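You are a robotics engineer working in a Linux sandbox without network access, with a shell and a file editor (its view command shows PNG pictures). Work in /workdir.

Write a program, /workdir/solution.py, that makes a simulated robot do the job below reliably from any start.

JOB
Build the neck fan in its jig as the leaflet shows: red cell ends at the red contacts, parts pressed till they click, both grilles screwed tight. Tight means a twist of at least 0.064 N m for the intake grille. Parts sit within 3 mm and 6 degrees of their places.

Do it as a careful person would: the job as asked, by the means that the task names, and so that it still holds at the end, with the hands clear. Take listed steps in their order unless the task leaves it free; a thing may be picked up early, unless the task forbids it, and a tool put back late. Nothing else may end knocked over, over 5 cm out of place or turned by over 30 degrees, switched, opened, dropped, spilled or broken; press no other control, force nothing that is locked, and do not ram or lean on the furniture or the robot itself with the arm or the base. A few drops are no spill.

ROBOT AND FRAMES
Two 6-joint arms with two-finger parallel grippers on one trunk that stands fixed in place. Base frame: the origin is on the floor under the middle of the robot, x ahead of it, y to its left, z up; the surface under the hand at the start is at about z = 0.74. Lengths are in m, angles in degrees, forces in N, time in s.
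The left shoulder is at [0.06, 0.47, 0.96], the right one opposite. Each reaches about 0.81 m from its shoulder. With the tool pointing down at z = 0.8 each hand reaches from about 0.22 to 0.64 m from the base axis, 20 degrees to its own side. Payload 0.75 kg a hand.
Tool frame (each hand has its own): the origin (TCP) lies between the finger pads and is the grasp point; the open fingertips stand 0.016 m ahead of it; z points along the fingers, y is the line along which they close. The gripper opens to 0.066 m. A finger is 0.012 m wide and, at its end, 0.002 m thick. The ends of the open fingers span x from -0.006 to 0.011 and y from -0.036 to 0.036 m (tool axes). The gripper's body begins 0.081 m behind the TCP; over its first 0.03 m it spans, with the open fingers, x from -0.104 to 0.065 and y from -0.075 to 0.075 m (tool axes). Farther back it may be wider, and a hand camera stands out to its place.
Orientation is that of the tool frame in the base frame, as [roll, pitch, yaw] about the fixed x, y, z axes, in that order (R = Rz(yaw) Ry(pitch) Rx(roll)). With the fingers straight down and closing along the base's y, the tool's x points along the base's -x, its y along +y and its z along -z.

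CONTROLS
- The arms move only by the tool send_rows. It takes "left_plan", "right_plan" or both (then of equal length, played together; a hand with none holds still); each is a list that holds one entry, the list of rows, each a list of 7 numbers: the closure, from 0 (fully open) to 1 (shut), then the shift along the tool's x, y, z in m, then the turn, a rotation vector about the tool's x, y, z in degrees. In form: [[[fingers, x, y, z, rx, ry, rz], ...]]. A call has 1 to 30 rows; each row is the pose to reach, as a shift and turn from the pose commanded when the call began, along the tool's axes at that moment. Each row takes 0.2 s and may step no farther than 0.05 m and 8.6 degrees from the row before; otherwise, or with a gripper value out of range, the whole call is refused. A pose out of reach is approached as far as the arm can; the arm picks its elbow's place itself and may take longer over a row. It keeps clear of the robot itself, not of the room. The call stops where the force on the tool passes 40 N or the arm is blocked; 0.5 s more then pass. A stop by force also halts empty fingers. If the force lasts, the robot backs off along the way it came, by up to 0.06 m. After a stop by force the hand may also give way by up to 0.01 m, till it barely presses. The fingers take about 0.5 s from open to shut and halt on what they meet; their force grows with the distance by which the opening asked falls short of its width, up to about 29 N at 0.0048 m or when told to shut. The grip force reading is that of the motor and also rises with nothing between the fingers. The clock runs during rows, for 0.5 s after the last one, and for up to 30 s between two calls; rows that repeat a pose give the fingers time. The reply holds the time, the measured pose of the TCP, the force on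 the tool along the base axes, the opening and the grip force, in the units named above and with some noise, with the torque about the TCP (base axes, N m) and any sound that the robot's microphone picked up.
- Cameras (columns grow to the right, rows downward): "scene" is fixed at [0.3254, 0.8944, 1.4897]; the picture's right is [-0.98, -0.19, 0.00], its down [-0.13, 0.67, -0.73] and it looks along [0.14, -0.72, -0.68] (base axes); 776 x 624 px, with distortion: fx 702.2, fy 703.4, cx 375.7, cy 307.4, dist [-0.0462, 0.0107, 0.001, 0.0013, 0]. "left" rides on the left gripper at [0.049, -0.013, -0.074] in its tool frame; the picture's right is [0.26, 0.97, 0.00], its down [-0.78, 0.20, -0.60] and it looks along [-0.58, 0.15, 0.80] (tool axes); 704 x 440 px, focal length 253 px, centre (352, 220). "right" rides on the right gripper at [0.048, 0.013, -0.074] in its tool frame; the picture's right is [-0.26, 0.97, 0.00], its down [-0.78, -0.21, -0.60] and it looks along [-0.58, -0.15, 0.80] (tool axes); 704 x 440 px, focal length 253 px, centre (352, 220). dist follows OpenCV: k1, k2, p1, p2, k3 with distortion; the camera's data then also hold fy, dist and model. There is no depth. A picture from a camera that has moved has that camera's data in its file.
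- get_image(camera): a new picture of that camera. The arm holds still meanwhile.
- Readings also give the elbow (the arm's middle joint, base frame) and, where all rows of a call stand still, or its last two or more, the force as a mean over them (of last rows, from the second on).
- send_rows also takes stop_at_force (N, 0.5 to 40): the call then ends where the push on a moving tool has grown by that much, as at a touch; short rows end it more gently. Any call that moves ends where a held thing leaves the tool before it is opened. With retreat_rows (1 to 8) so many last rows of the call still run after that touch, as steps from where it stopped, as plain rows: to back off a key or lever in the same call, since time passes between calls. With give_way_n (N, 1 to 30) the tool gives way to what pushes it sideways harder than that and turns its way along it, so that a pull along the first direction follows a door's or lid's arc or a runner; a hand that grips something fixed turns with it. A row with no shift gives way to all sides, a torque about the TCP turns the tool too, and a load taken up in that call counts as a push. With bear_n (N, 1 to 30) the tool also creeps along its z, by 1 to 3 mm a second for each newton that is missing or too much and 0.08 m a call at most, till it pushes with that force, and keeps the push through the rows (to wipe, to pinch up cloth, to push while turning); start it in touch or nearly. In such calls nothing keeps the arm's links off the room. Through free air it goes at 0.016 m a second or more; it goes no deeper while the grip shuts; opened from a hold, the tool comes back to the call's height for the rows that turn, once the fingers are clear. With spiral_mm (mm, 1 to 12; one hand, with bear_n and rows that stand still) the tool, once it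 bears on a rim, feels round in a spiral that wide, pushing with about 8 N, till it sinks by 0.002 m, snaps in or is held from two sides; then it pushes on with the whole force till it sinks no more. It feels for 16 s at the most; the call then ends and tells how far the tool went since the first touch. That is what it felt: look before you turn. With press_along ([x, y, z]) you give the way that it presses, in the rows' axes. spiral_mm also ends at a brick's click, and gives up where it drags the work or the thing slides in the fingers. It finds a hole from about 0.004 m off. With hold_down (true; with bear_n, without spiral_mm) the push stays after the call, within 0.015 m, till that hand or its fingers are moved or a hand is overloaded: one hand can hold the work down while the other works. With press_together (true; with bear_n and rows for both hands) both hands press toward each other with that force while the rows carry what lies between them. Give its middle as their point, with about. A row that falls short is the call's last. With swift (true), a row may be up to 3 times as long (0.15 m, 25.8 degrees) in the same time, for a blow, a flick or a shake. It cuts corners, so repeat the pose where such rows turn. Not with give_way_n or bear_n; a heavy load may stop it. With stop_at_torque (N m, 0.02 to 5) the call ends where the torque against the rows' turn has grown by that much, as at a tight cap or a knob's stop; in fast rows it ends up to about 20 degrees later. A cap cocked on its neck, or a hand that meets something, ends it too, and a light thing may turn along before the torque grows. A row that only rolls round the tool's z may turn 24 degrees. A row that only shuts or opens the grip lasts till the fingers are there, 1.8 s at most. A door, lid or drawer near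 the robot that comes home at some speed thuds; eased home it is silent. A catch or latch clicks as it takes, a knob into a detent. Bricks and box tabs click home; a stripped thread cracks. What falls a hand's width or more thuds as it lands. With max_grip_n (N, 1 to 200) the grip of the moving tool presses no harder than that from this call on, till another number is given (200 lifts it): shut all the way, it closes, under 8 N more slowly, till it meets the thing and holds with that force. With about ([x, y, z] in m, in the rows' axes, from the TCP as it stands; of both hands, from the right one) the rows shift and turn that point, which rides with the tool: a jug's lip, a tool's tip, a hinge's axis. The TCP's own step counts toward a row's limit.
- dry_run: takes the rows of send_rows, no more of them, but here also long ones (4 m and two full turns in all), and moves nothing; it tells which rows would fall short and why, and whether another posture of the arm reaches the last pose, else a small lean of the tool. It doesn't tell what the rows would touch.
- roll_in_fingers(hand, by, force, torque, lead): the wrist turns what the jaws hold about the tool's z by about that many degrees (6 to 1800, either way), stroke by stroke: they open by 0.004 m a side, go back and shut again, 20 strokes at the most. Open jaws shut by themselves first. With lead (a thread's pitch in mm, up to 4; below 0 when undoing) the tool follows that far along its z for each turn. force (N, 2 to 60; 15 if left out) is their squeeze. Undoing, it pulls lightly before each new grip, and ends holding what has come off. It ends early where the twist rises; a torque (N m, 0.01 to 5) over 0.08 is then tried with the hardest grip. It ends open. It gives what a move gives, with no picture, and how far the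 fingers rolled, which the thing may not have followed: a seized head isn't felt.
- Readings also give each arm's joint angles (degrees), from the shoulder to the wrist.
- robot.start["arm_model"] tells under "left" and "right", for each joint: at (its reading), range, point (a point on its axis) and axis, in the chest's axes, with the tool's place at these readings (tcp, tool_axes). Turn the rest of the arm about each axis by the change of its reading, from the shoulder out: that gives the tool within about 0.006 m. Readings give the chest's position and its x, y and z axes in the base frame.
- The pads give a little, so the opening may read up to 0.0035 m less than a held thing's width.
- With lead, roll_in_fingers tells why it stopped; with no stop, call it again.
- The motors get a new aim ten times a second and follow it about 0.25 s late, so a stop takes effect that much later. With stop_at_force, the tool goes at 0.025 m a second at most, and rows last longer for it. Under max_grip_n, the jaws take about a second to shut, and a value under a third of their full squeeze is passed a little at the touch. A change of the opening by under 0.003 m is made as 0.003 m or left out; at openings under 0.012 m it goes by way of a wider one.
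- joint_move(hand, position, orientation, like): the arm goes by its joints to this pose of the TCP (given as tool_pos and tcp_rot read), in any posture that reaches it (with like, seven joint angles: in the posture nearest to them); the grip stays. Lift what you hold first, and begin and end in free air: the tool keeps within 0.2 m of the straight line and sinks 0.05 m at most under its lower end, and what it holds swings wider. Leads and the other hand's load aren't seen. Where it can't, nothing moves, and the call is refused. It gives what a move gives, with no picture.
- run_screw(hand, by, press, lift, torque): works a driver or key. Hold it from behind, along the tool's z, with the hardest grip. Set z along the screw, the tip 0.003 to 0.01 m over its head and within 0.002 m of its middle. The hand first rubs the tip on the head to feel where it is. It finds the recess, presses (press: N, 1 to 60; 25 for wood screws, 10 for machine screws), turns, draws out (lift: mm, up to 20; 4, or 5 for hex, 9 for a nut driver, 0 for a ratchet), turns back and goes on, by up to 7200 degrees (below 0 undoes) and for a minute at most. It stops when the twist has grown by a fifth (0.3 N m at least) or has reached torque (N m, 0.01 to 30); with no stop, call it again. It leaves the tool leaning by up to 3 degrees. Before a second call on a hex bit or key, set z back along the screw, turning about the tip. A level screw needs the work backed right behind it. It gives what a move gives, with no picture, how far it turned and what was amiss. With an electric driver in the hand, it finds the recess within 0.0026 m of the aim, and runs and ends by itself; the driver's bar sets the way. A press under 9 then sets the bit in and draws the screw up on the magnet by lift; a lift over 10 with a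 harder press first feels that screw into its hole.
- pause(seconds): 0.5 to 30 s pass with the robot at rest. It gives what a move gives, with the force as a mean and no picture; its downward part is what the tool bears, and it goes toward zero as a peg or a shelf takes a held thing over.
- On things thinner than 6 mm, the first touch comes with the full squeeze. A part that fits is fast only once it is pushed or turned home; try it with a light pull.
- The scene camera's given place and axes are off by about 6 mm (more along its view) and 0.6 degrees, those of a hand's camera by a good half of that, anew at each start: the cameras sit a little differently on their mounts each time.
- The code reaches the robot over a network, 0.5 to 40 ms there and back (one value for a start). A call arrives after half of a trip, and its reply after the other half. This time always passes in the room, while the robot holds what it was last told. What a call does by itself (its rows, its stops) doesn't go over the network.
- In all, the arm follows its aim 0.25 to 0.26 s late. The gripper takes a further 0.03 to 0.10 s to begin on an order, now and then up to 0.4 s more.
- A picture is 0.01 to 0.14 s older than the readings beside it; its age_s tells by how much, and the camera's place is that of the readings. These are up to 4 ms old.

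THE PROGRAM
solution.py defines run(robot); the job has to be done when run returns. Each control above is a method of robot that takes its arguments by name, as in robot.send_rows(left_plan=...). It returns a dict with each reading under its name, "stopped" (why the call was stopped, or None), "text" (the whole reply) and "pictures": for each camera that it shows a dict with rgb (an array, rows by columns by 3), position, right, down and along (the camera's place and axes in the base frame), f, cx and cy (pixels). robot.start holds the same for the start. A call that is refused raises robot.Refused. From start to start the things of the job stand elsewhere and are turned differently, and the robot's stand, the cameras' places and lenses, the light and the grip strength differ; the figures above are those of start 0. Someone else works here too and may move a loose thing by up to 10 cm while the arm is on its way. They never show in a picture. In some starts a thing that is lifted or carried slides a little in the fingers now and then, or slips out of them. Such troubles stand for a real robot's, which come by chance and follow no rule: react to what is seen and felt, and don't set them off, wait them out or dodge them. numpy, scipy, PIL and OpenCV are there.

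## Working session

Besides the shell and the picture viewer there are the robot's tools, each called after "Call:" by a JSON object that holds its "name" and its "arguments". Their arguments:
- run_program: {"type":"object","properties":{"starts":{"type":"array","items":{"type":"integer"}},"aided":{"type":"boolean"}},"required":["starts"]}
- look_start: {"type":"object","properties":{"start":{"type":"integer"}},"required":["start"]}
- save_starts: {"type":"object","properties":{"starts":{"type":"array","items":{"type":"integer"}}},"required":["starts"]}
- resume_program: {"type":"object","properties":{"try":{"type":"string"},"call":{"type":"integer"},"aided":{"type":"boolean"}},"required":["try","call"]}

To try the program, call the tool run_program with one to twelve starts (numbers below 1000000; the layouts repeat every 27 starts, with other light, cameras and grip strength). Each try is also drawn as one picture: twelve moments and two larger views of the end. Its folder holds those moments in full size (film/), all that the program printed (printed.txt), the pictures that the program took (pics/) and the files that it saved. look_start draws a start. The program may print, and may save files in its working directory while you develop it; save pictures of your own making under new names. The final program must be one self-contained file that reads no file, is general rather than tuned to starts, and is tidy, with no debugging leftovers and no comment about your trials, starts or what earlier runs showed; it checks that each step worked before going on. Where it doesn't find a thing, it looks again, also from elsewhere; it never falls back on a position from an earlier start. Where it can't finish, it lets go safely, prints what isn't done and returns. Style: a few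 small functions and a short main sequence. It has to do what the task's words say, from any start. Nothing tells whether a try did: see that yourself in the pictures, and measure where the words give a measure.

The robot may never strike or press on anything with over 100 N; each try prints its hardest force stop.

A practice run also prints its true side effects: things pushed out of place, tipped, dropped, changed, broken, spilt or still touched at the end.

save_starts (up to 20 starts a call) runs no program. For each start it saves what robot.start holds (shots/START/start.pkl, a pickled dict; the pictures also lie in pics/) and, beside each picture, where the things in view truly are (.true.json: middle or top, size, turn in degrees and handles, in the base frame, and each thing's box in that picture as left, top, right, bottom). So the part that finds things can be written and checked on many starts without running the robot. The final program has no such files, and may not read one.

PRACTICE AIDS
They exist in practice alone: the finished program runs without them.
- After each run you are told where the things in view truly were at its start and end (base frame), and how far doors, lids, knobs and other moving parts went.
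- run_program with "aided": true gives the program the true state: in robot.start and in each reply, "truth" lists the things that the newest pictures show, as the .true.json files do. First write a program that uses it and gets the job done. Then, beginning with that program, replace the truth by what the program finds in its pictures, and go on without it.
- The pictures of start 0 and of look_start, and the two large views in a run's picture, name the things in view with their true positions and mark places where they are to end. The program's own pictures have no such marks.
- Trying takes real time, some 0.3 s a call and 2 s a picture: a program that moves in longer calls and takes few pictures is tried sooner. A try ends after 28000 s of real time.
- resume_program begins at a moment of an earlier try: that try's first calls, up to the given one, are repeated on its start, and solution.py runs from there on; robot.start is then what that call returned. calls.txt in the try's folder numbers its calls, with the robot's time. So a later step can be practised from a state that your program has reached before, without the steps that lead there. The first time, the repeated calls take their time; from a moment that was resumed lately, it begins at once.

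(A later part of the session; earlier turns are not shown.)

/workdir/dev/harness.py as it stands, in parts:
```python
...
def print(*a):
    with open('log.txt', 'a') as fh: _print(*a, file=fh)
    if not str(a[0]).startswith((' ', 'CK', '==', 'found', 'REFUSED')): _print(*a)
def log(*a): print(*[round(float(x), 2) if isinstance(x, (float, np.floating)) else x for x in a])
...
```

```bash
cd /workdir && python - <<'EOF'
import glob,re
import numpy as np
np.set_printoptions(precision=2,suppress=True)
Q=[];G=[]
for f in sorted(glob.glob('/workdir/runs/04[2-7]*/log.txt')):
    cur=''
    for l in open(f):
        s=l.strip()
        if s.startswith('=='): cur=s
        if s.startswith('shell '):
            q=float(s.split()[1]); v=[float(x) for x in s.split('[')[1].split(']')[0].split()]
            Q.append([q,*v])
            if q<0.6: print(f.split('/')[-2],cur[:30],s[:70])
Q=np.array(Q); print(len(Q),np.percentile(Q[:,0],[0,0.5,1,5,50])); print(np.abs(Q[:,1:]).max(0), np.percentile(np.abs(Q[:,1:]),99,axis=0))
EOF
```

```text
042_start108 == button cover left FINAL [   shell 0.58 [-1.14  0.32  0.03  0.05  0.04  0.14] [0.77 0.89 1.09]
042_start108 == button cover left FINAL [   shell 0 [-1.59  0.37  0.18  0.13  0.06  0.14] [1.2 1.2 1.2]
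042_start108 == pad left FINAL [185.6   0.  shell 0.57 [ 0.6  -0.09  1.2   0.13  0.23 -0.11] [0.23 0.32 0.7 ]
042_start109 == charge board left FINAL [11 shell 0.58 [-0.1   0.07  0.67 -0.16  0.27 -0.38] [0.13 0.16 0.41]
042_start110 == socket cover left FINAL [ 0 shell 0.35 [ 0.39  0.35  1.19  0.13  0.47 -0.31] [0.14 0.16 0.34]
042_start116 == pad left FINAL [185.6   0.  shell 0.53 [ 1.25 -1.93  1.81  0.24 -0.31  0.07] [0.35 0.56 0.81]
042_start117 == switch board left FINAL [11 shell 0.53 [-0.33 -1.01  0.12 -0.39  0.63 -0.08] [0.38 0.3  0.89]
042_start117 == button cover left FINAL [   shell 0 [-0.02  0.19 -0.63  0.25  0.13 -0.13] [1.2 1.2 1.2]
042_start117 == grille right FINAL [  0. -6 shell 0.27 [-1.36 -2.34  0.15 -0.03 -0.86  0.35] [0.22 0.18 0.29]
042_start117 == grille right FINAL [  0. -6 shell 0.22 [-0.16 -1.72 -0.21 -1.36 -0.05 -0.64] [0.26 0.23 0.34]
042_start117 == grille right FINAL [  0. -6 shell 0.29 [ 0.57  0.13 -1.65 -0.52 -0.82  0.44] [0.2  0.2  0.29]
042_start117 == grille right FINAL [  0. -6 shell 0.29 [-0.64  0.78 -2.68 -0.2   0.21 -0.16] [0.21 0.2  0.3 ]
042_start117 == grille right FINAL [  0. -6 shell 0.27 [ 1.75  1.45 -0.6  -0.84  0.51 -0.69] [0.29 0.2  0.32]
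042_start117 == grille right FINAL [  0. -6 shell 0.29 [-0.81  0.36 -2.26 -0.18  0.19 -0.11] [0.33 0.18 0.29]
042_start117 == grille right FINAL [  0. -6 shell 0.24 [-1.26  1.04 -1.79 -0.31  0.34 -0.45] [0.27 0.2  0.35]
042_start117 == pad left FINAL [185.6   0.  shell 0.29 [-2.69 -1.43 -2.04  0.08  0.22  0.45] [0.34 0.47 1.14]
042_start117 == pad left FINAL [185.6   0.  shell 0.39 [-0.87 -1.76 -3.18  0.08  0.4  -0.01] [0.28 0.41 0.64]
042_start117 == pad left FINAL [185.6   0.  shell 0.38 [ 0.   -3.16  2.09 -0.25 -1.14  0.15] [0.15 0.36 0.99]
042_start118 == button cover left FINAL [   shell 0 [-0.49  1.26 -0.99  0.13  0.13  0.09] [1.2 1.2 1.2]
042_start118 == pad left FINAL [185.6   0.  shell 0.38 [-0.02  0.78  0.15  0.25  0.01 -0.47] [0.31 0.38 0.88]
042_start119 == switch board left FINAL [11 shell 0.59 [ 1.09 -0.7   0.25  0.09  0.24  0.36] [0.36 0.35 0.38]
042_start119 == socket cover left FINAL [ 0 shell 0.48 [ 0.48 -0.51 -0.19  0.16  0.09  0.34] [0.12 0.14 0.21]
042_start120 == charge board left FINAL [11 shell 0.59 [-0.46  0.   -0.47 -0.14 -0.24 -0.46] [0.06 0.13 0.2 ]
042_start120 == pad left FINAL [185.6   0.  shell 0.58 [ 0.25  1.35 -0.11 -0.05 -0.12 -0.56] [0.28 0.42 0.52]
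042_start120 == pad left FINAL [185.6   0.  shell 0.4 [ 0.39  1.23 -0.04  0.2  -0.13 -0.52] [0.28 0.43 0.77]
042_start134 == button cover left FINAL [   shell 0 [-0.9  -0.06 -0.11  0.    0.16 -0.56] [1.2 1.2 1.2]
042_start134 == grille right FINAL [  0. -6 shell 0.24 [-1.28  1.03 -0.91  0.83 -0.26 -0.52] [0.88 0.35 0.46]
042_start134 == grille right FINAL [  0. -6 shell 0.26 [-2.63  0.1  -1.28  0.04  0.05 -0.59] [0.92 0.49 0.64]
042_start134 == grille right FINAL [  0. -6 shell 0.33 [-0.11 -0.55  0.3  -0.29  0.13 -0.28] [0.41 0.3  0.37]
042_start134 == grille right FINAL [  0. -6 shell 0.3 [ 1.69 -1.51  0.63  0.2  -0.25 -0.2 ] [0.4  0.39 0.4 ]
042_start134 == grille left FINAL [  0. -66 shell 0.25 [ 1.21  0.22 -3.95 -0.78 -0.08  0.13] [0.53 0.36 0.93]
042_start134 == grille left FINAL [  0. -66 shell 0.36 [-1.01  1.16 -3.46 -1.24 -0.15 -0.06] [0.27 0.22 0.57]
042_start134 == grille left FINAL [  0. -66 shell 0.35 [ 1.22  0.72  0.55 -0.04  0.84  0.24] [0.39 0.32 0.87]
042_start134 == grille left FINAL [  0. -66 shell 0.24 [ 1.1   1.73  2.16 -0.26  0.38  0.24] [0.28 0.34 0.6 ]
042_start134 == grille left FINAL [  0. -66 shell 0.32 [-0.28 -2.21  0.45 -0.16 -0.12 -0.11] [0.38 0.33 0.4 ]
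042_start134 == grille left FINAL [  0. -66 shell 0.29 [-0.26 -1.65 -1.27  0.68 -0.37 -0.06] [0.37 0.32 0.47]
042_start134 == pad left FINAL [185.6   0.  shell 0.45 [ 0.74  0.23 -0.33  0.04  0.12 -0.2 ] [0.21 0.37 0.73]
045_start135 == button cover left FINAL [   shell 0 [-1.02  1.18 -1.01 -0.1   0.14 -0.1 ] [1.2 1.2 1.2]
045_start138 == button cover right FINAL [  shell 0.42 [-0.68 -0.44 -0.21  0.11 -0.1  -0.36] [0.13 0.15 0.25]
045_start138 == button cover right FINAL [  shell 0.41 [ 0.61 -1.49 -0.13 -0.31 -0.18  0.82] [0.55 0.13 0.24]
045_start138 == button cover right FINAL [  shell 0.43 [-0.92 -0.46 -0.4   0.31 -0.18 -0.13] [0.14 0.15 0.26]
045_start138 == button cover right FINAL [  shell 0.2 [-0.67 -0.88 -0.72 -0.05  0.07  0.06] [1.85 1.41 1.43]
045_start138 == button cover right FINAL [  shell 0.51 [-1.33 -1.62  1.08 -0.06  0.12  0.25] [1.46 0.97 0.65]
045_start138 == button cover right FINAL [  shell 0.39 [-1.62 -0.64 -0.66  0.34 -0.21 -0.27] [0.12 0.13 0.24]
045_start138 == button cover right FINAL [  shell 0.59 [-0.66 -1.11 -0.88  0.06 -0.25 -0.07] [0.58 0.35 0.38]
045_start138 == button cover right FINAL [  shell 0.31 [-0.38 -1.77 -0.44 -0.43  0.18 -0.36] [0.13 0.12 0.32]
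045_start138 == pad left FINAL [185.6   0.  shell 0.57 [ 0.05  0.63  0.4  -0.17  0.42 -0.66] [0.19 0.22 0.45]
045_start138 == pad left FINAL [185.6   0.  shell 0.56 [-1.04  0.21  1.11 -0.14  0.46  0.09] [0.24 0.31 0.57]
045_start143 == pad left FINAL [185.6   0.  shell 0 [ 0.49 -0.   -0.1   0.03 -0.06  0.01] [1.2 1.2 1.2]
045_start143 == pad left FINAL [185.6   0.  shell 0.57 [ 0.12  1.58 -0.14  0.26 -0.18 -0.17] [0.19 0.38 0.46]
045_start144 == button cover left FINAL [   shell 0 [-0.64  0.92 -1.73  0.05  0.15  0.19] [1.2 1.2 1.2]
045_start146 == switch board left FINAL [11 shell 0.54 [ 0.56 -1.54  0.39 -0.05  0.18  0.58] [0.31 0.4  0.42]
045_start146 == button cover left FINAL [   shell 0 [-0.82  1.14 -1.08  0.23  0.06  0.44] [1.2 1.2 1.2]
045_start149 == switch board left FINAL [11 shell 0.54 [ 0.37 -0.66 -1.04 -0.3   0.3  -0.25] [0.33 0.39 0.6 ]
045_start149 == button cover left FINAL [   shell 0 [-0.93  1.02 -1.83 -0.07  0.23 -0.12] [1.2 1.2 1.2]
045_start149 == pad left FINAL [185.6   0.  shell 0.59 [-0.67 -0.57  0.6  -0.41  0.02 -0.54] [0.17 0.25 0.51]
045_start156 == cell left FINAL [67.9 66. ] shell 0.57 [-0.48  0.58  0.02 -0.15 -0.04  0.31] [0.12 0.07 0.16]
045_start156 == button cover left FINAL [   shell 0 [-0.64  0.97 -1.28  0.04  0.04  0.32] [1.2 1.2 1.2]
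045_start156 == pad left FINAL [185.6   0.  shell 0.59 [ 0.34  0.57  0.05 -0.13 -0.05 -0.19] [0.21 0.23 0.7 ]
045_start161 == button cover left FINAL [   shell 0 [-0.28 -0.3  -0.81 -0.06  0.05 -0.01] [1.2 1.2 1.2]
045_start161 == pad left FINAL [185.6   0.  shell 0.55 [ 0.06  1.85  0.04  0.06 -0.09 -0.59] [0.39 0.57 0.59]
045_start161 == pad left FINAL [185.6   0.  shell 0.46 [ 0.37  0.94 -0.68 -0.14 -0.12 -0.61] [0.23 0.43 0.78]
046_start12 == pad left FINAL [185.6   0.  shell 0.51 [ 0.28 -1.38  0.19  0.45  0.09 -0.16] [0.14 0.23 0.63]
046_start3 == pad left FINAL [185.6   0.  shell 0.55 [ 0.34 -0.11  0.93 -0.01  0.55  0.02] [0.14 0.16 0.39]
046_start3 == pad left FINAL [185.6   0.  shell 0.36 [-0.27 -2.61  0.29  0.06  0.32  1.03] [0.35 0.39 1.01]
046_start4 == pad left FINAL [185.6   0.  shell 0.58 [-1.56 -0.73  0.37  0.47  0.15 -0.05] [0.12 0.2  0.45]
046_start4 == pad left FINAL [185.6   0.  shell 0.52 [-1.28 -1.95 -0.59  0.12 -0.03  0.91] [0.13 0.18 0.42]
046_start4 == pad left FINAL [185.6   0.  shell 0.43 [ 0.11 -0.27 -0.16  0.72 -0.27  0.28] [0.12 0.19 0.49]
046_start7 == pad left FINAL [185.6   0.  shell 0 [ 0.51  0.5  -0.21  0.14 -0.16 -0.21] [1.2 1.2 1.2]
046_start8 == pad left FINAL [185.6   0.  shell 0 [ 0.41 -0.42  0.38  0.1  -0.15 -0.19] [1.2 1.2 1.2]
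046_start8 == pad left FINAL [185.6   0.  shell 0.58 [-0.11  0.39 -0.26 -0.66 -0.09  0.09] [0.1  0.18 0.62]
046_start8 == pad left FINAL [185.6   0.  shell 0.5 [ 0.08  1.76 -2.31 -0.13 -0.29 -0.3 ] [0.13 0.22 0.85]
047_start138 == button cover right FINAL [  shell 0.51 [-3.27 -0.46 -0.73 -0.32 -0.64 -0.95] [0.3  0.27 0.41]
1043 [0.   0.   0.   0.53 0.75]
[3.27 3.53 3.95 1.36 1.14 1.16] [2.1  2.44 2.04 0.8  0.76 0.81]
```

```bash
cd /workdir && python - <<'EOF'
import glob,re
import numpy as np
for f in sorted(glob.glob('/workdir/runs/04[2-5]*/log.txt')):
    Q=[];q=None
    for l in open(f):
        s=l.strip()
        if s.startswith('shell '): q=float(s.split()[1])
        if s.startswith('regrip'): Q.append(q)
    if Q: print(f.split('/')[-2],min(Q),max(Q),end=' | ')
EOF
grep -n "Trouble" src/*.py | cut -c1-140; sed -n '/^def screw/,/^def mount/p' src/g_work.py; grep -n "^PLAY" -B2 -A10 src/e_bench.py
```

```text
042_start108 0.72 0.8 | 042_start109 0.67 0.71 | 042_start116 0.67 0.78 | 042_start117 0.22 0.81 | 042_start118 0.73 0.77 | 042_start120 0.68 0.75 | 042_start130 0.72 0.79 | 042_start134 0.24 0.79 | 043_start117 0.73 0.79 | 045_start135 0.69 0.78 | 045_start136 0.72 0.8 | 045_start138 0.63 0.75 | 045_start140 0.69 0.79 | 045_start143 0.71 0.76 | 045_start144 0.73 0.78 | 045_start145 0.72 0.78 | 045_start146 0.69 0.74 | 045_start149 0.69 0.8 | 045_start156 0.62 0.78 | 045_start157 0.66 0.74 | 045_start161 0.6 0.76 | src/d_arm.py:14:class Trouble(Exception):
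src/d_arm.py:60:                raise Trouble('it slipped out of the fingers')
src/d_arm.py:125:            raise Trouble('the arm refused a move')
src/d_arm.py:142:            raise Trouble('the arm found no way')
src/e_bench.py:129:            raise Trouble('no hand can take it to its place')
src/f_survey.py:31:        raise Trouble('the jig was not found')
src/f_survey.py:172:        raise Trouble('it was not found')
src/g_work.py:21:            raise Trouble('the hand would meet the trunk')
src/g_work.py:43:        raise Trouble('it is not where it was')
src/g_work.py:59:        raise Trouble('the fingers met something on the way down')
src/g_work.py:63:        raise Trouble('the fingers did not get it')
src/g_work.py:94:        raise Trouble('the spot for it is taken')
src/g_work.py:110:            raise Trouble('there is no spot to put it down')
src/g_work.py:166:    raise Trouble('it does not go in')
src/g_work.py:229:            raise Trouble('it missed its place')
src/g_work.py:233:        raise Trouble('it does not click')
src/g_work.py:286:    raise Trouble('it does not get tight')
src/g_work.py:311:    except Trouble:
src/g_work.py:325:        except Trouble as trouble:
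src/g_work.py:331:    raise Trouble(f'the {part.name} could not be fitted')
src/g_work.py:342:            except Trouble as trouble:
src/g_work.py:352:    except Trouble as trouble:
def screw(bench, part, arm, shell):
    """Turns the held grille down its thread, stroke by stroke. A stop before the thread's end has to be met twice."""
    relief, axis = Relief(bench.scene(without=part)), part.goal[:3, 3]
    angle = free_turn(arm, shift(*axis) @ CLOCKWISE @ shift(*-axis) @ arm.tool, relief)[0]
    turner, start, span = best_stroke(bench, part, relief)
    arm.load, part.pose, left = None, shift(z=1.5) @ part.goal, THREAD
    for _ in range(1800 // max(span, 40)):
        turned, firm = stroke(arm, apply(shell, axis), angle)
        arm.open_to(66)
        rise(arm, 25)
        if firm and turned > left:
            return
        arm, angle, left = turner, span, 0 if firm else left - turned
        arm.open_to(66)
        bench.travel(arm, arm.joints(shift(z=35) @ start))
        shell = sight_shell(bench, arm, arm.view(*arm.photograph()))
        lower(arm, shell @ start, 1.5)
        arm.open_to(0)
        log('  regrip', (arm.tool @ TIP)[:3, 3], arm.opening)
    raise Trouble('it does not get tight')


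def mount(bench, part, leg):
4-
5-HOVER = 65  # the height from which the hand comes down
6:PLAY, SLACK = 10, 7  # how much wider than a part the fingers open, to pick it up and to let it go
7-TOUCH, PUSH = 4.5, 33  # the force that counts as a touch, and the hardest push
8-FIRM = 0.3  # the twist (N m) at which a grille is tight for sure, whatever the joints' friction adds
9-THREAD = 1000  # the least turn that brings a grille down its thread
10-SURE = 0.36  # the score above which a find of the survey needs no closer look
11-FAINT, CLEAR = 0.03, 0.075  # the scores above which a lost part may be there, and is
12-LEGS = 14  # how often a part may be picked up
13-CLOCKWISE = turn(2, np.arange(0, -360, -10))
14-SLIDES = [shift(x) for x in (0, 4, -4, 8, -8)] + [turn(1, 15), turn(1, -15)]  # how a part may move in the grip
15-Leg = collections.namedtuple('Leg', 'arm source grip width target final')
16-
```

```bash
cd /workdir; ls; ls src dev; cat src/g_work.py
```

```text
dev
pics
runs
shots
solution.py
src
start0
tab.py
v
dev:
base.py
build.py
cams.pkl
crop.py
ed.py
empty.py
exp_servo.py
exp_survey.py
f1.py
f2.py
f3.py
f4.py
f5.py
final.py
finger1.pkl
finger2.pkl
g1.py
g2.py
g3.py
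geo.py
harness.py
hv.py
hv2.py
hv3.py
hv4.py
hv5.py
kin.py
l1.py
l2.py
last.sh
ld.py
leaflets.pkl
lib.py
lv.py
lv2.py
lv3.py
lv4.py
m1.py
m2.py
m3.py
m4.py
m5.py
m6.py
m7.py
mont.py
p1.py
pad1.py
parts1.py
pd.py
plot.py
q1.py
q2.py
q3.py
rp.py
s1.py
shell1.pkl
shell2.pkl
shell3.pkl
shell4.pkl
short.py
sm.py
snaps.py
sv.py
t1.py
t10.py
t11.py
t2.py
t3.py
t4.py
t5.py
t6.py
t6b.py
t7.py
t8.py
t9.py
tools.py
tr.py
v1.py
x1.py
x2.py
x3.py
x4.py
x5.py
x6.py
x7.py
x8.py

src:
a_geo.py
b_models.py
c_vision.py
d_arm.py
e_bench.py
f_survey.py
g_work.py


# ---------------------------------------------------------------- picking up and setting down

def lower(arm, T, height=0, tolerance=1.0):
    """Comes down to this height above a pose, or till it touches, and returns the height reached.

    It never corrects upward, as the shoulder has wide play when it reverses.
    """
    for above in (28, 16, 10) if height > 0 else ():
        if arm.miss(T)[2] > height + above + 4 and arm.pressure < TOUCH:
            arm.step(shift(z=height + above) @ T)
    trace = []  #dev
    for _ in range(30):
        *aside, above = arm.miss(shift(z=height) @ T)
        trace.append(f'{norm(aside):.1f}/{above:.1f}/{arm.pressure:.0f}')  #dev
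        if arm.pressure > TOUCH or (above < 0.8 and norm(aside) < tolerance):
            break
        arm.creep(T, np.clip(0.7 * above, 0, 3) if norm(aside) < tolerance + 0.35 * above else 0)
        if "robot's body" in arm.reply['text']:
            raise Trouble('the hand would meet the trunk')
    log('   lower', height, *trace, 'drag', arm.force[2] - arm.pressure)
    return arm.miss(T)[2]


def rise(arm, height=HOVER):
    start = arm.tool
    for above in (6, 14, height):
        arm.step(shift(z=above) @ start)


def sight_part(bench, arm, part, doubt):
    """Measures a loose part again from close by."""
    view, ground = arm.view(*arm.photograph()), shift(*part.pose[:2, 3])
    shape, others = part.shape.at(inv(ground)), JIG + bench.assembly(without=part)
    spread = [doubt, doubt, min(part.kind.radius / 20, 1.5), 0.5, 0.5, 6 if part.kind.period or lean(part.pose) > 20 else 0.1]
    frame, quality, _ = fit(view, shape, ground, spread, others, (3 * doubt, 4, 3))
    log('  sight', quality, likeness(view, shape.at(frame), others), to_twist(inv(ground) @ frame))
    snap(view, [shape.at(frame)], frame[:3, 3], text=f'sight {quality:.2f}')
    if quality * likeness(view, shape.at(frame), others) < 0.25:
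        part.decoys.append(part.pose @ part.kind.middle)
        part.lose()
        raise Trouble('it is not where it was')
    part.pose = frame @ inv(ground) @ part.pose


def pick(bench, part, leg):
    arm, grip, relief = leg.arm, inv(part.pose) @ leg.source @ leg.grip, Relief(bench.scene(without=part))
    openings = [min(leg.width + PLAY * k, 66) for k in (2, 1)]
    opening = min(openings, key=lambda opening: np.round(strain(arm, part.pose @ grip[None], opening, relief)))
    arm.open_to(opening)
    bench.travel(arm, arm.joints(shift(z=HOVER) @ part.pose @ grip))
    sight_part(bench, arm, part, 5)
    lower(arm, part.pose @ grip, 7 + part.shape.faces[..., 2].max() - (part.pose @ grip @ TIP)[2, 3], 3)
    sight_part(bench, arm, part, 2)
    tool = part.pose @ grip
    part.lose()
    if lower(arm, tool, 0.5) > 3.5:
        raise Trouble('the fingers met something on the way down')
    arm.open_to(0)
    log('  closed', arm.opening, leg.width, arm.reply[arm.side + '_finger_force'], arm.miss(tool))
    if not max(leg.width - 4.5, 0.5) < arm.opening < 1.15 * leg.width + 2:
        raise Trouble('the fingers did not get it')
    arm.take(part, tool @ inv(leg.grip))
    rise(arm)


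def sight_load(arm, view, others):
    """Measures how the part sits in the fingers, where it may have slid or swivelled."""
    pinch, shape = arm.tool @ TIP, arm.load.kind.shape.at(inv(arm.pinched @ TIP))
    last = inv(TIP) @ inv(arm.grip) @ arm.pinched @ TIP
    frame, quality, _ = fit(view, shape, pinch, [1, 0.5, 0.7, 1, 2, 2], others, (8, 4, 3), start=last)
    slid, better, _ = max((fit(view, shape, pinch @ slide, [2, 0.6, 1.5, 2, 8, 4], others, (8, 4, 3)) for slide in SLIDES),
                          key=lambda result: result[1])
    log('  load', quality, to_twist(inv(pinch) @ frame), 'wide', better, to_twist(inv(pinch) @ slid), arm.opening)
    arm.grip = arm.pinched @ TIP @ inv(slid if better > quality + 0.08 else frame) @ arm.tool
    if better > quality + 0.08:
        arm.pinched = arm.grip


def let_go(arm):
    opening, arm.load = arm.opening + SLACK + 1, None
    arm.ease()
    arm.open_to(opening)
    rise(arm)


def set_down(bench, arm, target):
    part = arm.load
    bench.travel(arm, arm.joints(shift(z=HOVER) @ target @ arm.grip))
    sight_load(arm, arm.view(*arm.photograph()), JIG)
    lower(arm, target @ arm.grip, 6, 3)
    if lower(arm, target @ arm.grip, -8, 3) > 7:
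        raise Trouble('the spot for it is taken')
    pose = arm.tool @ inv(arm.grip)
    log('  down', to_twist(pose), arm.force)
    part.pose = pose if pose[2, 2] < 0.7 else level(pose) @ part.kind.rests[-1]
    let_go(arm)


def free_hand(bench, arm):
    """Gets a hand clear of the work; what it holds goes to a free spot on the table."""
    if arm.load:
        arm.ease()
        rise(arm)
        kind, relief = arm.load.kind, Relief(bench.scene())
        spots = np.concatenate(bench.spots(kind, 360, relief)[:, None] @ [kind.rests[-1], kind.on_table(arm.tool @ inv(arm.grip))])
        costs = strain(arm, spots @ arm.grip, arm.opening + SLACK, relief) + 3 * (1 - spots[:, 2, 2])
        if not np.isfinite(costs).any():
            raise Trouble('there is no spot to put it down')
        arm.failures.append(spots[costs.argmin()] @ arm.grip)
        set_down(bench, arm, spots[costs.argmin()])
    elif (arm.tool @ TIP)[2, 3] < HOVER:
        let_go(arm)


# ---------------------------------------------------------------- putting together

def sight_shell(bench, arm, view, guess=None):
    """The shell's pose as this arm sees it from here."""
    others = JIG + arm.load.kind.shape.at(arm.tool @ inv(arm.grip)) if arm.load else JIG
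    guess, spread = (np.eye(4), [2.5, 2.5, 2, 0.6, 0.6, 0.8]) if guess is None else (guess, [1.2, 1.2, 1.2, 0.4, 0.4, 0.4])
    frame, quality, covariance = fit(view, bench.assembly(), guess, spread, others, (10, 4, 3), 900)
    log('  shell', quality, to_twist(frame), np.sqrt(np.diag(covariance))[:3])
    return frame


def align(bench, arm, shell=None):
    """Measures both the held part and the shell in one picture; returns the shell's pose."""
    view = arm.view(*arm.photograph())
    sight_load(arm, view, JIG + bench.assembly())
    shell = sight_shell(bench, arm, view, shell)
    snap(view, [arm.load.kind.shape.at(arm.tool @ inv(arm.grip)), bench.assembly().at(shell)], (arm.tool @ TIP)[:3, 3], 110, 2, 'align')
    return shell


def feel_in(bench, arm, pose, force):
    """Feels round for the fit for as long as that gains depth; returns the height that is left."""
    for _ in range(3):
        height = arm.miss(pose)[2]
        if height < 1.5 or bench.clicked:
            break
        arm.spiral(force)
        log('  spiral', arm.miss(pose), arm.force)
        if arm.miss(pose)[2] > height - 4:
            break
    return arm.miss(pose)[2]


def set_in(bench, arm, target):
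    """Guides the held part down into its place; returns the shell's pose."""
    fitting = FITTINGS[arm.load.name]
    bench.travel(arm, arm.joints(shift(z=HOVER) @ target @ arm.grip))
    for force in (9, 11, 13):
        shell = align(bench, arm)
        for gate in fitting.gates:
            lower(arm, shell @ target @ arm.grip, gate + 7, 3)
            shell = align(bench, arm, shell)
            lower(arm, shell @ target @ arm.grip, gate + 1.5, 0.7)
        lower(arm, shell @ target @ arm.grip, -5, 3)
        log('  touch', arm.miss(shell @ target @ arm.grip), arm.force)
        if feel_in(bench, arm, shell @ target @ arm.grip, force) < fitting.give or bench.clicked:
            return shell
        arm.ease()
        rise(arm)
    raise Trouble('it does not go in')


def press(bench, arm):
    """Presses harder and harder, till there is a click or the fingers slide."""
    start = arm.tool
    trace = []  #dev
    for _ in range(18):
        if not bench.clicked and arm.pressure < PUSH and arm.miss(start)[2] > -7:
            arm.push((0, 0, -3))
            trace.append(f'{norm(arm.miss(start)[:2]):.1f}/{arm.miss(start)[2]:.1f}/{norm(arm.force[:2]):.0f}/{arm.pressure:.0f}')  #dev
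    log('  press', *trace, bench.clicked)
    return bench.clicked


def press_on(bench, part, x, y, z, opening):
    """Presses with the fingertips on a point of a part that lies in its place, if a hand can get there."""
    poses = part.goal @ np.array([hold(x, y, z + 1, yaw, tilt) for yaw in range(0, 360, 15) for tilt in TILTS])
    costs = np.array([strain(arm, poses, opening, Relief(bench.scene(without=part))) for arm in bench.arms])
    if costs.min() == np.inf:
        return
    side, best = np.unravel_index(costs.argmin(), costs.shape)
    arm, pose = bench.arms[side], poses[best]
    bench.travel(arm, arm.joints(shift(z=HOVER) @ pose))
    shell = sight_shell(bench, arm, arm.view(*arm.photograph()))
    arm.open_to(opening)
    lower(arm, shell @ pose, 8)
    if lower(arm, shell @ pose, -6, 2) < 7:
        log('  on', part.name, x, y, z, arm.side, lean(pose), arm.miss(shell @ pose))
        press(bench, arm)
    arm.ease()
    rise(arm)


def press_home(bench, part):
    """Presses a part till it clicks. If something was heard to pop out, the parts around it are pressed as well."""
    around = [other for other in bench.parts if other.fitted and bench.sounds['pop']]
    for each in [part, *sorted(around, key=lambda other: apart(other.goal, part.goal))]:
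        for top in FITTINGS[each.name].tops:
            if not bench.clicked:
                press_on(bench, each, *top)
    return bench.clicked


def lies_in_place(bench, arm, part):
    view = arm.view(*arm.photograph())
    shell = sight_shell(bench, arm, view)
    frame, quality, _ = fit(view, part.kind.shape, shell @ part.goal, [3, 3, 2, 2, 2, 3], bench.assembly().at(shell), (12, 4, 3))
    log('  lies', quality, to_twist(inv(shell @ part.goal) @ frame))
    snap(view, [part.kind.shape.at(frame), bench.assembly().at(shell)], frame[:3, 3], 110, 2, 'lies')
    return quality > 0.4 and np.all(np.abs(to_twist(inv(shell @ part.goal) @ frame)) < [3, 3, 5.5, 6, 6, 6])


def snap_in(bench, part, arm, pose):
    """Presses the held part till it clicks, with the fingertips if it slides in the grip."""
    if not press(bench, arm) and arm.miss(pose)[2] > -2:
        arm.ease()
        arm.spiral(9)
        log('  spiral', arm.miss(pose), arm.force)
        press(bench, arm)
    if not bench.clicked:
        arm.ease()
        if not lies_in_place(bench, arm, part):
            raise Trouble('it missed its place')
    part.pose = part.goal
    let_go(arm)
    if not press_home(bench, part):
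        raise Trouble('it does not click')


def free_turn(arm, poses, relief):
    """How far each of these tool poses, 10 degrees apart clockwise, can be turned on."""
    cost = strain(arm, poses, 66, relief)
    free = np.tile(cost < max(6, cost.min() + 4), 2)
    return np.array([10 * (np.cumprod(free[k:k + 18]).sum() - 1) for k in range(36)])


def best_stroke(bench, part, relief):
    """The arm, the tool's pose and the angle for the handiest stroke round the grille."""
    strokes = []
    for arm, (grip, _) in itertools.product(bench.arms, part.kind.holds):
        poses = part.goal @ CLOCKWISE @ grip
        angles = free_turn(arm, poses, relief)
        merit = angles - 2 * lean(poses) - 3 * np.minimum(strain(arm, poses, 66, relief), 12)
        strokes.append((merit.max(), arm, poses[merit.argmax()], angles[merit.argmax()]))
    return max(strokes, key=lambda stroke: stroke[0])[1:]


def stroke(arm, axis, angle):
    """Turns the grille while bearing on it; returns how far, and whether it came to a stop and then bore a firm twist."""
    start = arm.tool
    arm.wind(axis, max(angle, 5), stop_at_torque=0.1, **arm.bearing(3))
    turned, stopped = abs(to_twist(arm.tool @ inv(start))[5]), bool(arm.reply['stopped'])
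    log('  stroke', angle, 'did', -turned, arm.q, (arm.tool @ TIP)[:3, 3], arm.opening, arm.force, arm.moment, (arm.reply['stopped'] or '')[:50])
    for _ in range(10):
        if stopped and arm.moment[2] < FIRM:
            arm.wind(axis, 2)
            log('     twist', arm.moment, to_twist(arm.tool @ inv(start))[5], (arm.tool @ TIP)[:3, 3], arm.opening)
    return turned, stopped and arm.moment[2] >= FIRM


def screw(bench, part, arm, shell):
    """Turns the held grille down its thread, stroke by stroke. A stop before the thread's end has to be met twice."""
    relief, axis = Relief(bench.scene(without=part)), part.goal[:3, 3]
    angle = free_turn(arm, shift(*axis) @ CLOCKWISE @ shift(*-axis) @ arm.tool, relief)[0]
    turner, start, span = best_stroke(bench, part, relief)
    arm.load, part.pose, left = None, shift(z=1.5) @ part.goal, THREAD
    for _ in range(1800 // max(span, 40)):
        turned, firm = stroke(arm, apply(shell, axis), angle)
        arm.open_to(66)
        rise(arm, 25)
        if firm and turned > left:
            return
        arm, angle, left = turner, span, 0 if firm else left - turned
        arm.open_to(66)
        bench.travel(arm, arm.joints(shift(z=35) @ start))
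        shell = sight_shell(bench, arm, arm.view(*arm.photograph()))
        lower(arm, shell @ start, 1.5)
        arm.open_to(0)
        log('  regrip', (arm.tool @ TIP)[:3, 3], arm.opening)
    raise Trouble('it does not get tight')


def mount(bench, part, leg):
    shell = set_in(bench, leg.arm, leg.target)
    if part.name == 'grille':
        screw(bench, part, leg.arm, shell)
    else:
        snap_in(bench, part, leg.arm, shell @ leg.target @ leg.arm.grip)
    part.pose, part.fitted = part.goal, True


# ---------------------------------------------------------------- the job

def advance(bench, part):
    """Takes a part one leg farther: to a handier spot, or into its place. A pose that fails is shunned afterward."""
    for arm in bench.arms:
        free_hand(bench, arm)
    if part.pose is None:
        relocate(bench, part)
    leg = bench.route(part)
    log('==', part.name, leg.arm.side, 'FINAL' if leg.final else 'to', leg.target[:2, 3], 'from', part.pose[:3, 3], 'lean', lean(leg.source @ leg.grip), lean(leg.target @ leg.grip), 'width', leg.width, 't', leg.arm.reply['t'], 'cost', bench.cost, 'tilts', np.degrees(np.arccos([min(part.pose[2, 2], 1), min(leg.target[2, 2], 1)])))
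    try:
        pick(bench, part, leg)
        mount(bench, part, leg) if leg.final else set_down(bench, leg.arm, leg.target)
    except Trouble:
        leg.arm.failures.append(min((T @ leg.grip for T in (leg.source, leg.target)), key=lambda T: apart(T, leg.arm.tool)))
        if not (leg.final and bench.clicked):
            raise
        part.pose, part.fitted, leg.arm.load = part.goal, True, None


def install(bench, part):
    for arm in bench.arms:
        arm.failures = []
    for _ in range(LEGS):
        checkpoint(bench, f'{bench.parts.index(part):02d}')
        try:
            advance(bench, part)
        except Trouble as trouble:
            print(f'{part.name}: {trouble}')
        if part.fitted:
            return
        if part.searches > 3:
            break
    raise Trouble(f'the {part.name} could not be fitted')


def withdraw(bench):
    """Lets go of whatever the hands hold, and takes them out of the way."""
    for arm in bench.arms:
        for _ in range(3):
            try:
                free_hand(bench, arm)
                bench.travel_alone(arm, PARKED)
                break
            except Trouble as trouble:
                print(f'{arm.side} hand: {trouble}')


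def run(robot):
    bench = Bench(robot)
    try:
        get_bearings(bench)
        for part in bench.parts:
            install(bench, part)
    except Trouble as trouble:
        print(f'Stopped: {trouble}.')
    withdraw(bench)
    undone = [part.name for part in bench.parts if not part.fitted]
    print('Not done: ' + ', '.join(undone) if undone else 'The neck fan is built.')
```

```bash
cd /workdir; cat src/d_arm.py
```

```text
# ---------------------------------------------------------------- the arms

SIGN = {'left': -1, 'right': 1}
MOUNT = {'left': shift(48.5, -13, -74) @ turn(2, 75.17) @ turn(0, -36.63),
         'right': shift(48.5, 13, -74) @ turn(2, 104.83) @ turn(0, -36.63)}
TABLE_Z = 740
STIFFNESS = np.array([110, 300, 300, 50, 50, 50])  # N m per radian
PARKED = np.array([15, -10, 115, 0, 75, 15])
LOWEST, HIGHEST = np.array([-170, -100, 20, -170, 14, -168]), np.array([170, 69, 170, 170, 122, 168])


class Trouble(Exception):
    """A step that did not work."""


def forward(side, q):
    """The tool's pose for six joint angles."""
    s = SIGN[side]
    arm = shift(60, -470 * s, 220) @ turn(2, s * q[0]) @ turn(1, q[1]) @ shift(60, 0, 300) @ turn(1, q[2] - 90)
    return arm @ shift(300) @ turn(0, s * q[3]) @ turn(1, q[4]) @ turn(0, s * q[5]) @ shift(199.7) @ turn(1, 90)


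def inverse(side, T):
    """The joint angles for a pose or an array of poses; beyond its reach the elbow's angle is 11."""
    s, upper = SIGN[side], np.hypot(60, 300)
    x, y, z = np.moveaxis(T[..., :3, 3] - 199.7 * T[..., :3, 2] - [60, -470 * s, 220], -1, 0)
    bend = np.arccos(np.clip((x * x + y * y + z * z - upper ** 2 - 300 ** 2) / (600 * upper), -1, 1))
    swing, crank = np.degrees(np.arctan2(y, x)), np.degrees(np.arctan(0.2))
    lift = np.degrees(np.arctan2(np.hypot(x, y), z) - np.arctan2(300 * np.sin(bend), upper + 300 * np.cos(bend))) - crank
    elbow = np.degrees(bend) + crank
    W = turn(1, 90 - lift - elbow) @ turn(2, -swing) @ T @ turn(1, -90)
    wrist = np.degrees([s * np.arctan2(W[..., 1, 0], -W[..., 2, 0]), np.arccos(np.clip(W[..., 0, 0], -1, 1)),
                        s * np.arctan2(W[..., 0, 1], W[..., 0, 2])])
    return np.stack([s * swing, lift, elbow, *wrist], -1)


class Arm:
    """One arm. Its poses are true ones in the world: the readings, corrected by what its camera saw."""

    DOUBT = np.array([1, 1.5, 1.5, 2.5, 2.5, 2.5, 30, 30, 2, 0.2, 0.2, 5, 0.5, 0.5, 0.5, 0.2, 0.2, 0.2])

    def __init__(self, robot, side, sounds):
        self.robot, self.side, self.sounds, self.closure, self.drags, self.failures = robot, side, sounds, 0.0, [], []
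        self.load = self.width = self.grip = self.pinched = None
        self.mount, self.stand, self.errors, self.sightings = MOUNT[side], shift(-420, -60), np.zeros(18), []
        self.read(robot.start)

    def read(self, reply):
        T = shift(*np.multiply(reply[self.side + '_tool_pos'], 1000) - [0, 0, TABLE_Z])
        T[:3, :3] = Rotation.from_euler('xyz', reply[self.side + '_tcp_rot'], degrees=True).as_matrix()
        self.q, self.opening = inverse(self.side, T), 1000 * reply[self.side + '_gripper_width']
        self.force, self.moment, self.reply = np.array(reply[self.side + '_force']), np.array(reply[self.side + '_moment']), reply
        self.sounds.update({sound: reply['text'].count(sound) for sound in ('snap', 'pop')})
        if self.load:
            self.load.trail = [(self.tool @ inv(self.grip) @ self.load.kind.middle)[:2, 3]] + self.load.trail[:1]
            if self.opening < max(self.width - 4, self.width / 2):
                self.load = None
                raise Trouble('it slipped out of the fingers')

    def take(self, part, pose):
        """Notes that the fingers have closed on a part at this pose."""
        self.load, self.width = part, self.opening
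        self.grip = self.pinched = inv(pose) @ self.tool

    @property
    def pressure(self):
        """The upward force, beyond what the joints' friction showed while the tool was sinking freely."""
        return self.force[2] - np.median(self.drags[-5:] or [3])

    def model(self, q, errors):
        """The errors are six joint offsets, a twist of the arm's stand and a twist of its hand."""
        return from_twist(errors[6:12]) @ self.stand @ forward(self.side, (q + errors[:6]).T) @ from_twist(errors[12:])

    @property
    def tool(self):
        return self.model(self.q, self.errors)

    def joints(self, T):
        before, after = from_twist(self.errors[6:12]) @ self.stand, from_twist(self.errors[12:])
        return inverse(self.side, inv(before) @ T @ inv(after)) - self.errors[:6]

    def reaches(self, T):
        q = self.joints(T)
        return ((q > LOWEST) & (q < HIGHEST)).all(-1)

    def learn(self, q, camera, covariance):
        """Adds a measured camera pose and fits the arm's errors to all of them."""
        floor = np.diag(np.square([0.5, 0.5, 0.5, 0.15, 0.15, 0.15]))
        self.sightings.append((q, camera, np.linalg.cholesky(inv(4 * covariance + floor)).T))
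        qs, cameras, weights = map(np.array, zip(*self.sightings))

        def misses(errors):
            miss = to_twist(cameras @ inv(self.model(qs, errors) @ self.mount))
            return np.r_[(weights @ miss[..., None]).ravel(), errors / self.DOUBT]
        self.errors = least_squares(misses, self.errors, loss='soft_l1', f_scale=2, xtol=1e-4, ftol=1e-4).x

    def view(self, picture, q, opening):
        return View(picture, self.model(q, self.errors) @ self.mount, finger_shape(opening).at(inv(self.mount)))

    def photograph(self):
        reply = self.robot.get_image(camera=self.side)
        return reply['pictures'][self.side], self.q, self.opening

    def find_mount(self):
        """Measures where the camera sits from where it sees the fingertips."""
        upright = turn(0, 180)
        view = View(self.photograph()[0], upright @ MOUNT[self.side], None)
        tool, quality, _ = fit(view, finger_shape(self.opening), upright, [3, 3, 3, 0.2, 0.2, 0.2], reaches=(30, 10, 4, 3))
        self.mount = inv(tool) @ view.pose
        return quality > 0.75

    def aim(self, target, distance, yaw, tilt):
        """The tool pose from which the target shows in the clear upper part of the picture."""
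        T = turn(2, yaw) @ turn(1, -tilt) @ DOWN
        return shift(*(target - apply(T @ self.mount, distance * unit(np.array([0, -0.4, 1]))))) @ T

    def rows(self, moves, **options):
        plan = [[self.closure, *(np.divide(move, [1000, 1000, 1000, 1, 1, 1])).tolist()] for move in moves]
        height = self.tool[2, 3]
        try:
            self.read(self.robot.send_rows(**{self.side + '_plan': [plan]}, **options))
        except self.robot.Refused:
            raise Trouble('the arm refused a move')
        if self.tool[2, 3] < height - 1.5 and self.pressure < 6:
            self.drags.append(self.force[2])

    def open_to(self, opening, **options):
        self.closure = float(np.clip(1 - opening / 66, 0, 1))
        self.rows(np.zeros((3, 6)), **options)

    def swing(self, q):
        """Goes to these joint angles, through free air."""
        goal, self.drags = forward(self.side, q), []
        try:
            self.read(self.robot.joint_move(hand=self.side, position=((goal[:3, 3] + [0, 0, TABLE_Z]) / 1000).tolist(),
                                            orientation=Rotation.from_matrix(goal[:3, :3]).as_euler('xyz', degrees=True).tolist(),
                                            like=np.insert(q, 2, 0).tolist()))
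        except self.robot.Refused:
            log('REFUSED', self.q, q)
            raise Trouble('the arm found no way')

    def follow(self, path, **options):
        """Moves through these joint angles."""
        self.rows(to_twist(inv(forward(self.side, self.q)) @ forward(self.side, path.T)), **options)

    def change(self, angles, count=2):
        """Adds these joint angles to the commanded ones."""
        move = to_twist(inv(forward(self.side, self.q)) @ forward(self.side, self.q + angles))
        self.rows(np.linspace(0, move, count + 1)[1:])

    def step(self, T):
        """Makes good the way from where the tool is to T."""
        self.change(self.joints(T) - self.q, min(int(norm((T - self.tool)[:3, 3]) / 4 + norm(self.joints(T) - self.q)) + 2, 30))

    def creep(self, T, drop):
        """Sinks a little and steers the fingertips over T. The big joints stick, so only the wrist steers."""
        steering = np.eye(6)[[1, 3, 4, 5]]
        poses = np.r_[self.model(self.q + steering, self.errors), [T]] @ TIP
        here = self.tool @ TIP
        *effects, miss = np.c_[poses[:, :3, 3] - here[:3, 3], to_twist(poses @ inv(here))[:, 5]]
        self.change(np.linalg.solve(np.transpose(effects), [*0.7 * miss[:2], -drop, 0.5 * miss[3]]) @ steering)

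    def wind(self, axis, angle, **options):
        """Turns the hand clockwise round an upright axis."""
        poses = shift(*axis) @ turn(2, np.linspace(0, -angle, int(angle / 8.2) + 2)[1:]) @ shift(*-axis) @ self.tool
        self.follow(self.joints(poses), **options)

    def miss(self, T):
        """Where the fingertips are, counted from where they would be at T."""
        return ((self.tool - T) @ TIP)[:3, 3]

    def push(self, force, moment=(0, 0, 0)):
        """Adds this force and moment at the fingertips, by asking of each joint what they would bend it."""
        poses = self.model(self.q + np.eye(6), self.errors)
        levers, axes = ((poses - self.tool) @ TIP)[:, :3, 3] * np.degrees(0.001), to_twist(poses @ inv(self.tool))[:, 3:]
        self.change(np.degrees((levers @ force + axes @ moment) / STIFFNESS), 2 + int(norm(force) / 4))

    def ease(self):
        """Takes back what the hand presses with, downward and sideways, so that it does not spring when it comes free."""
        t0, fs = self.tool, []  #dev
        for _ in range(5):
            self.rows(np.zeros((3, 6)))
            force = self.reply[self.side + '_mean force'] - np.array([0, 0, 2])
            fs.append(np.round(force))  #dev
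            if norm(force) < 5:
                break
            self.push(0.7 * force, self.moment * [0.7, 0.7, 0])
        log('  ease', *fs, self.moment, 'moved', self.miss(t0), to_twist(self.tool @ inv(t0))[3:])

    def bearing(self, force):
        """The options with which a move presses straight down."""
        return {'bear_n': force, 'press_along': (-self.tool[2, :3]).tolist()}

    def spiral(self, force):
        self.rows(np.zeros((8, 6)), spiral_mm=3, **self.bearing(force))
```

```bash
cd /workdir; cat dev/ed.py dev/final.py dev/build.py; grep -n "Trouble" src/*.py; sed -n 1,60p src/f_survey.py | head -5; grep -n "mean force" -r runs/048*164*/calls.txt | head -3; ls runs | tail -30
```

```text
def sub(f,a,b):
    f='/workdir/'+f; s=open(f).read(); assert s.count(a)==1,(f,s.count(a),a); open(f,'w').write(s.replace(a,b))
"""Writes solution.py without the development lines, and lists unused names."""
import ast, glob, re, sys
s = ''.join(open(f).read() for f in sorted(glob.glob('/workdir/src/[a-y]_*.py')))
s = ''.join(l for l in s.splitlines(True) if not re.match(r'\s*(log|snap|checkpoint)\(', l) and not l.rstrip().endswith('#dev'))
for a, b in [("""    frame, quality, covariance = fit(view, bench.assembly(), guess, spread, others, (10, 4, 3), 900)
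    return frame
""", """    return fit(view, bench.assembly(), guess, spread, others, (10, 4, 3), 900)[0]
"""), ("""    shell = sight_shell(bench, arm, view, shell)
    return shell
""", """    return sight_shell(bench, arm, view, shell)
""")]:
    assert s.count(a) == 1, a
    s = s.replace(a, b)
tree = ast.parse(s)
names = [n for n in ast.walk(tree) if isinstance(n, ast.Name)]
loaded = {n.id for n in names if isinstance(n.ctx, ast.Load)} | {n.attr for n in ast.walk(tree) if isinstance(n, ast.Attribute) and isinstance(n.ctx, ast.Load)}
for f in ast.walk(tree):
    if isinstance(f, ast.FunctionDef):
        N = [n for n in ast.walk(f) if isinstance(n, ast.Name)]
        un = ({n.id for n in N if isinstance(n.ctx, ast.Store)} | {a.arg for a in f.args.args}) - {n.id for n in N if isinstance(n.ctx, ast.Load)} - {'_', 'self'}
        if un: print('unused in', f.name, un)
        if f.name not in loaded and not f.name.startswith('__') and f.name != 'run': print('never called', f.name)
    if isinstance(f, ast.Attribute) and isinstance(f.ctx, ast.Store) and f.attr not in loaded: print('attribute never read', f.attr)
print('unused globals', {n.id for st in tree.body if isinstance(st, ast.Assign) for t in st.targets for n in ast.walk(t) if isinstance(n, ast.Name)} - loaded)
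import builtins
defined = {n.id for n in names if isinstance(n.ctx, ast.Store)} | {n.name for n in ast.walk(tree) if isinstance(n, (ast.FunctionDef, ast.ClassDef, ast.ExceptHandler))} | {n.arg for n in ast.walk(tree) if isinstance(n, ast.arg)} | {n.asname or n.name for n in ast.walk(tree) if isinstance(n, ast.alias)} | set(dir(builtins))
print('undefined', {n.id for n in names} - defined)
print(len(s.splitlines()), 'lines; longest', sorted((len(l), k + 1) for k, l in enumerate(s.splitlines()))[-12:])
open('/workdir/solution.py', 'w').write(s)
"""build.py experiment.py [steps run@call ...]"""
import sys,glob,base64
s=''.join(open(f).read() for f in sorted(glob.glob('/workdir/src/[a-y]_*.py')))
s+=open('/workdir/dev/harness.py').read()
B=[]
for a in sys.argv[3:]:
    run,n=a.split('@'); f=glob.glob(f'/workdir/runs/*{run}/ck_*_{n}.pkl')[-1]; print(f); B.append((int(n),base64.b64encode(open(f,'rb').read())))
s+=f'\nBLOBS={B!r}\nMORE={int(sys.argv[2]) if B else 0}\n'
s+=open(sys.argv[1]).read()
compile(s,'solution.py','exec'); open('/workdir/solution.py','w').write(s)
src/d_arm.py:14:class Trouble(Exception):
src/d_arm.py:60:                raise Trouble('it slipped out of the fingers')
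src/d_arm.py:125:            raise Trouble('the arm refused a move')
src/d_arm.py:142:            raise Trouble('the arm found no way')
src/e_bench.py:129:            raise Trouble('no hand can take it to its place')
src/f_survey.py:31:        raise Trouble('the jig was not found')
src/f_survey.py:172:        raise Trouble('it was not found')
src/g_work.py:21:            raise Trouble('the hand would meet the trunk')
src/g_work.py:43:        raise Trouble('it is not where it was')
src/g_work.py:59:        raise Trouble('the fingers met something on the way down')
src/g_work.py:63:        raise Trouble('the fingers did not get it')
src/g_work.py:94:        raise Trouble('the spot for it is taken')
src/g_work.py:110:            raise Trouble('there is no spot to put it down')
src/g_work.py:166:    raise Trouble('it does not go in')
src/g_work.py:229:            raise Trouble('it missed its place')
src/g_work.py:233:        raise Trouble('it does not click')
src/g_work.py:286:    raise Trouble('it does not get tight')
src/g_work.py:311:    except Trouble:
src/g_work.py:325:        except Trouble as trouble:
src/g_work.py:331:    raise Trouble(f'the {part.name} could not be fitted')
src/g_work.py:342:            except Trouble as trouble:
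src/g_work.py:352:    except Trouble as trouble:


# ---------------------------------------------------------------- looking around

def sight_jig(arm, shot):
046_start0
046_start1
046_start11
046_start12
046_start13
046_start2
046_start3
046_start4
046_start5
046_start6
046_start7
046_start8
047_start138
048_start164
048_start166
048_start168
048_start169
048_start174
048_start175
048_start177
048_start178
048_start179
048_start180
048_start181
048_start182
049_start164
050_start164
051_start164
052_start164
053_start164
```

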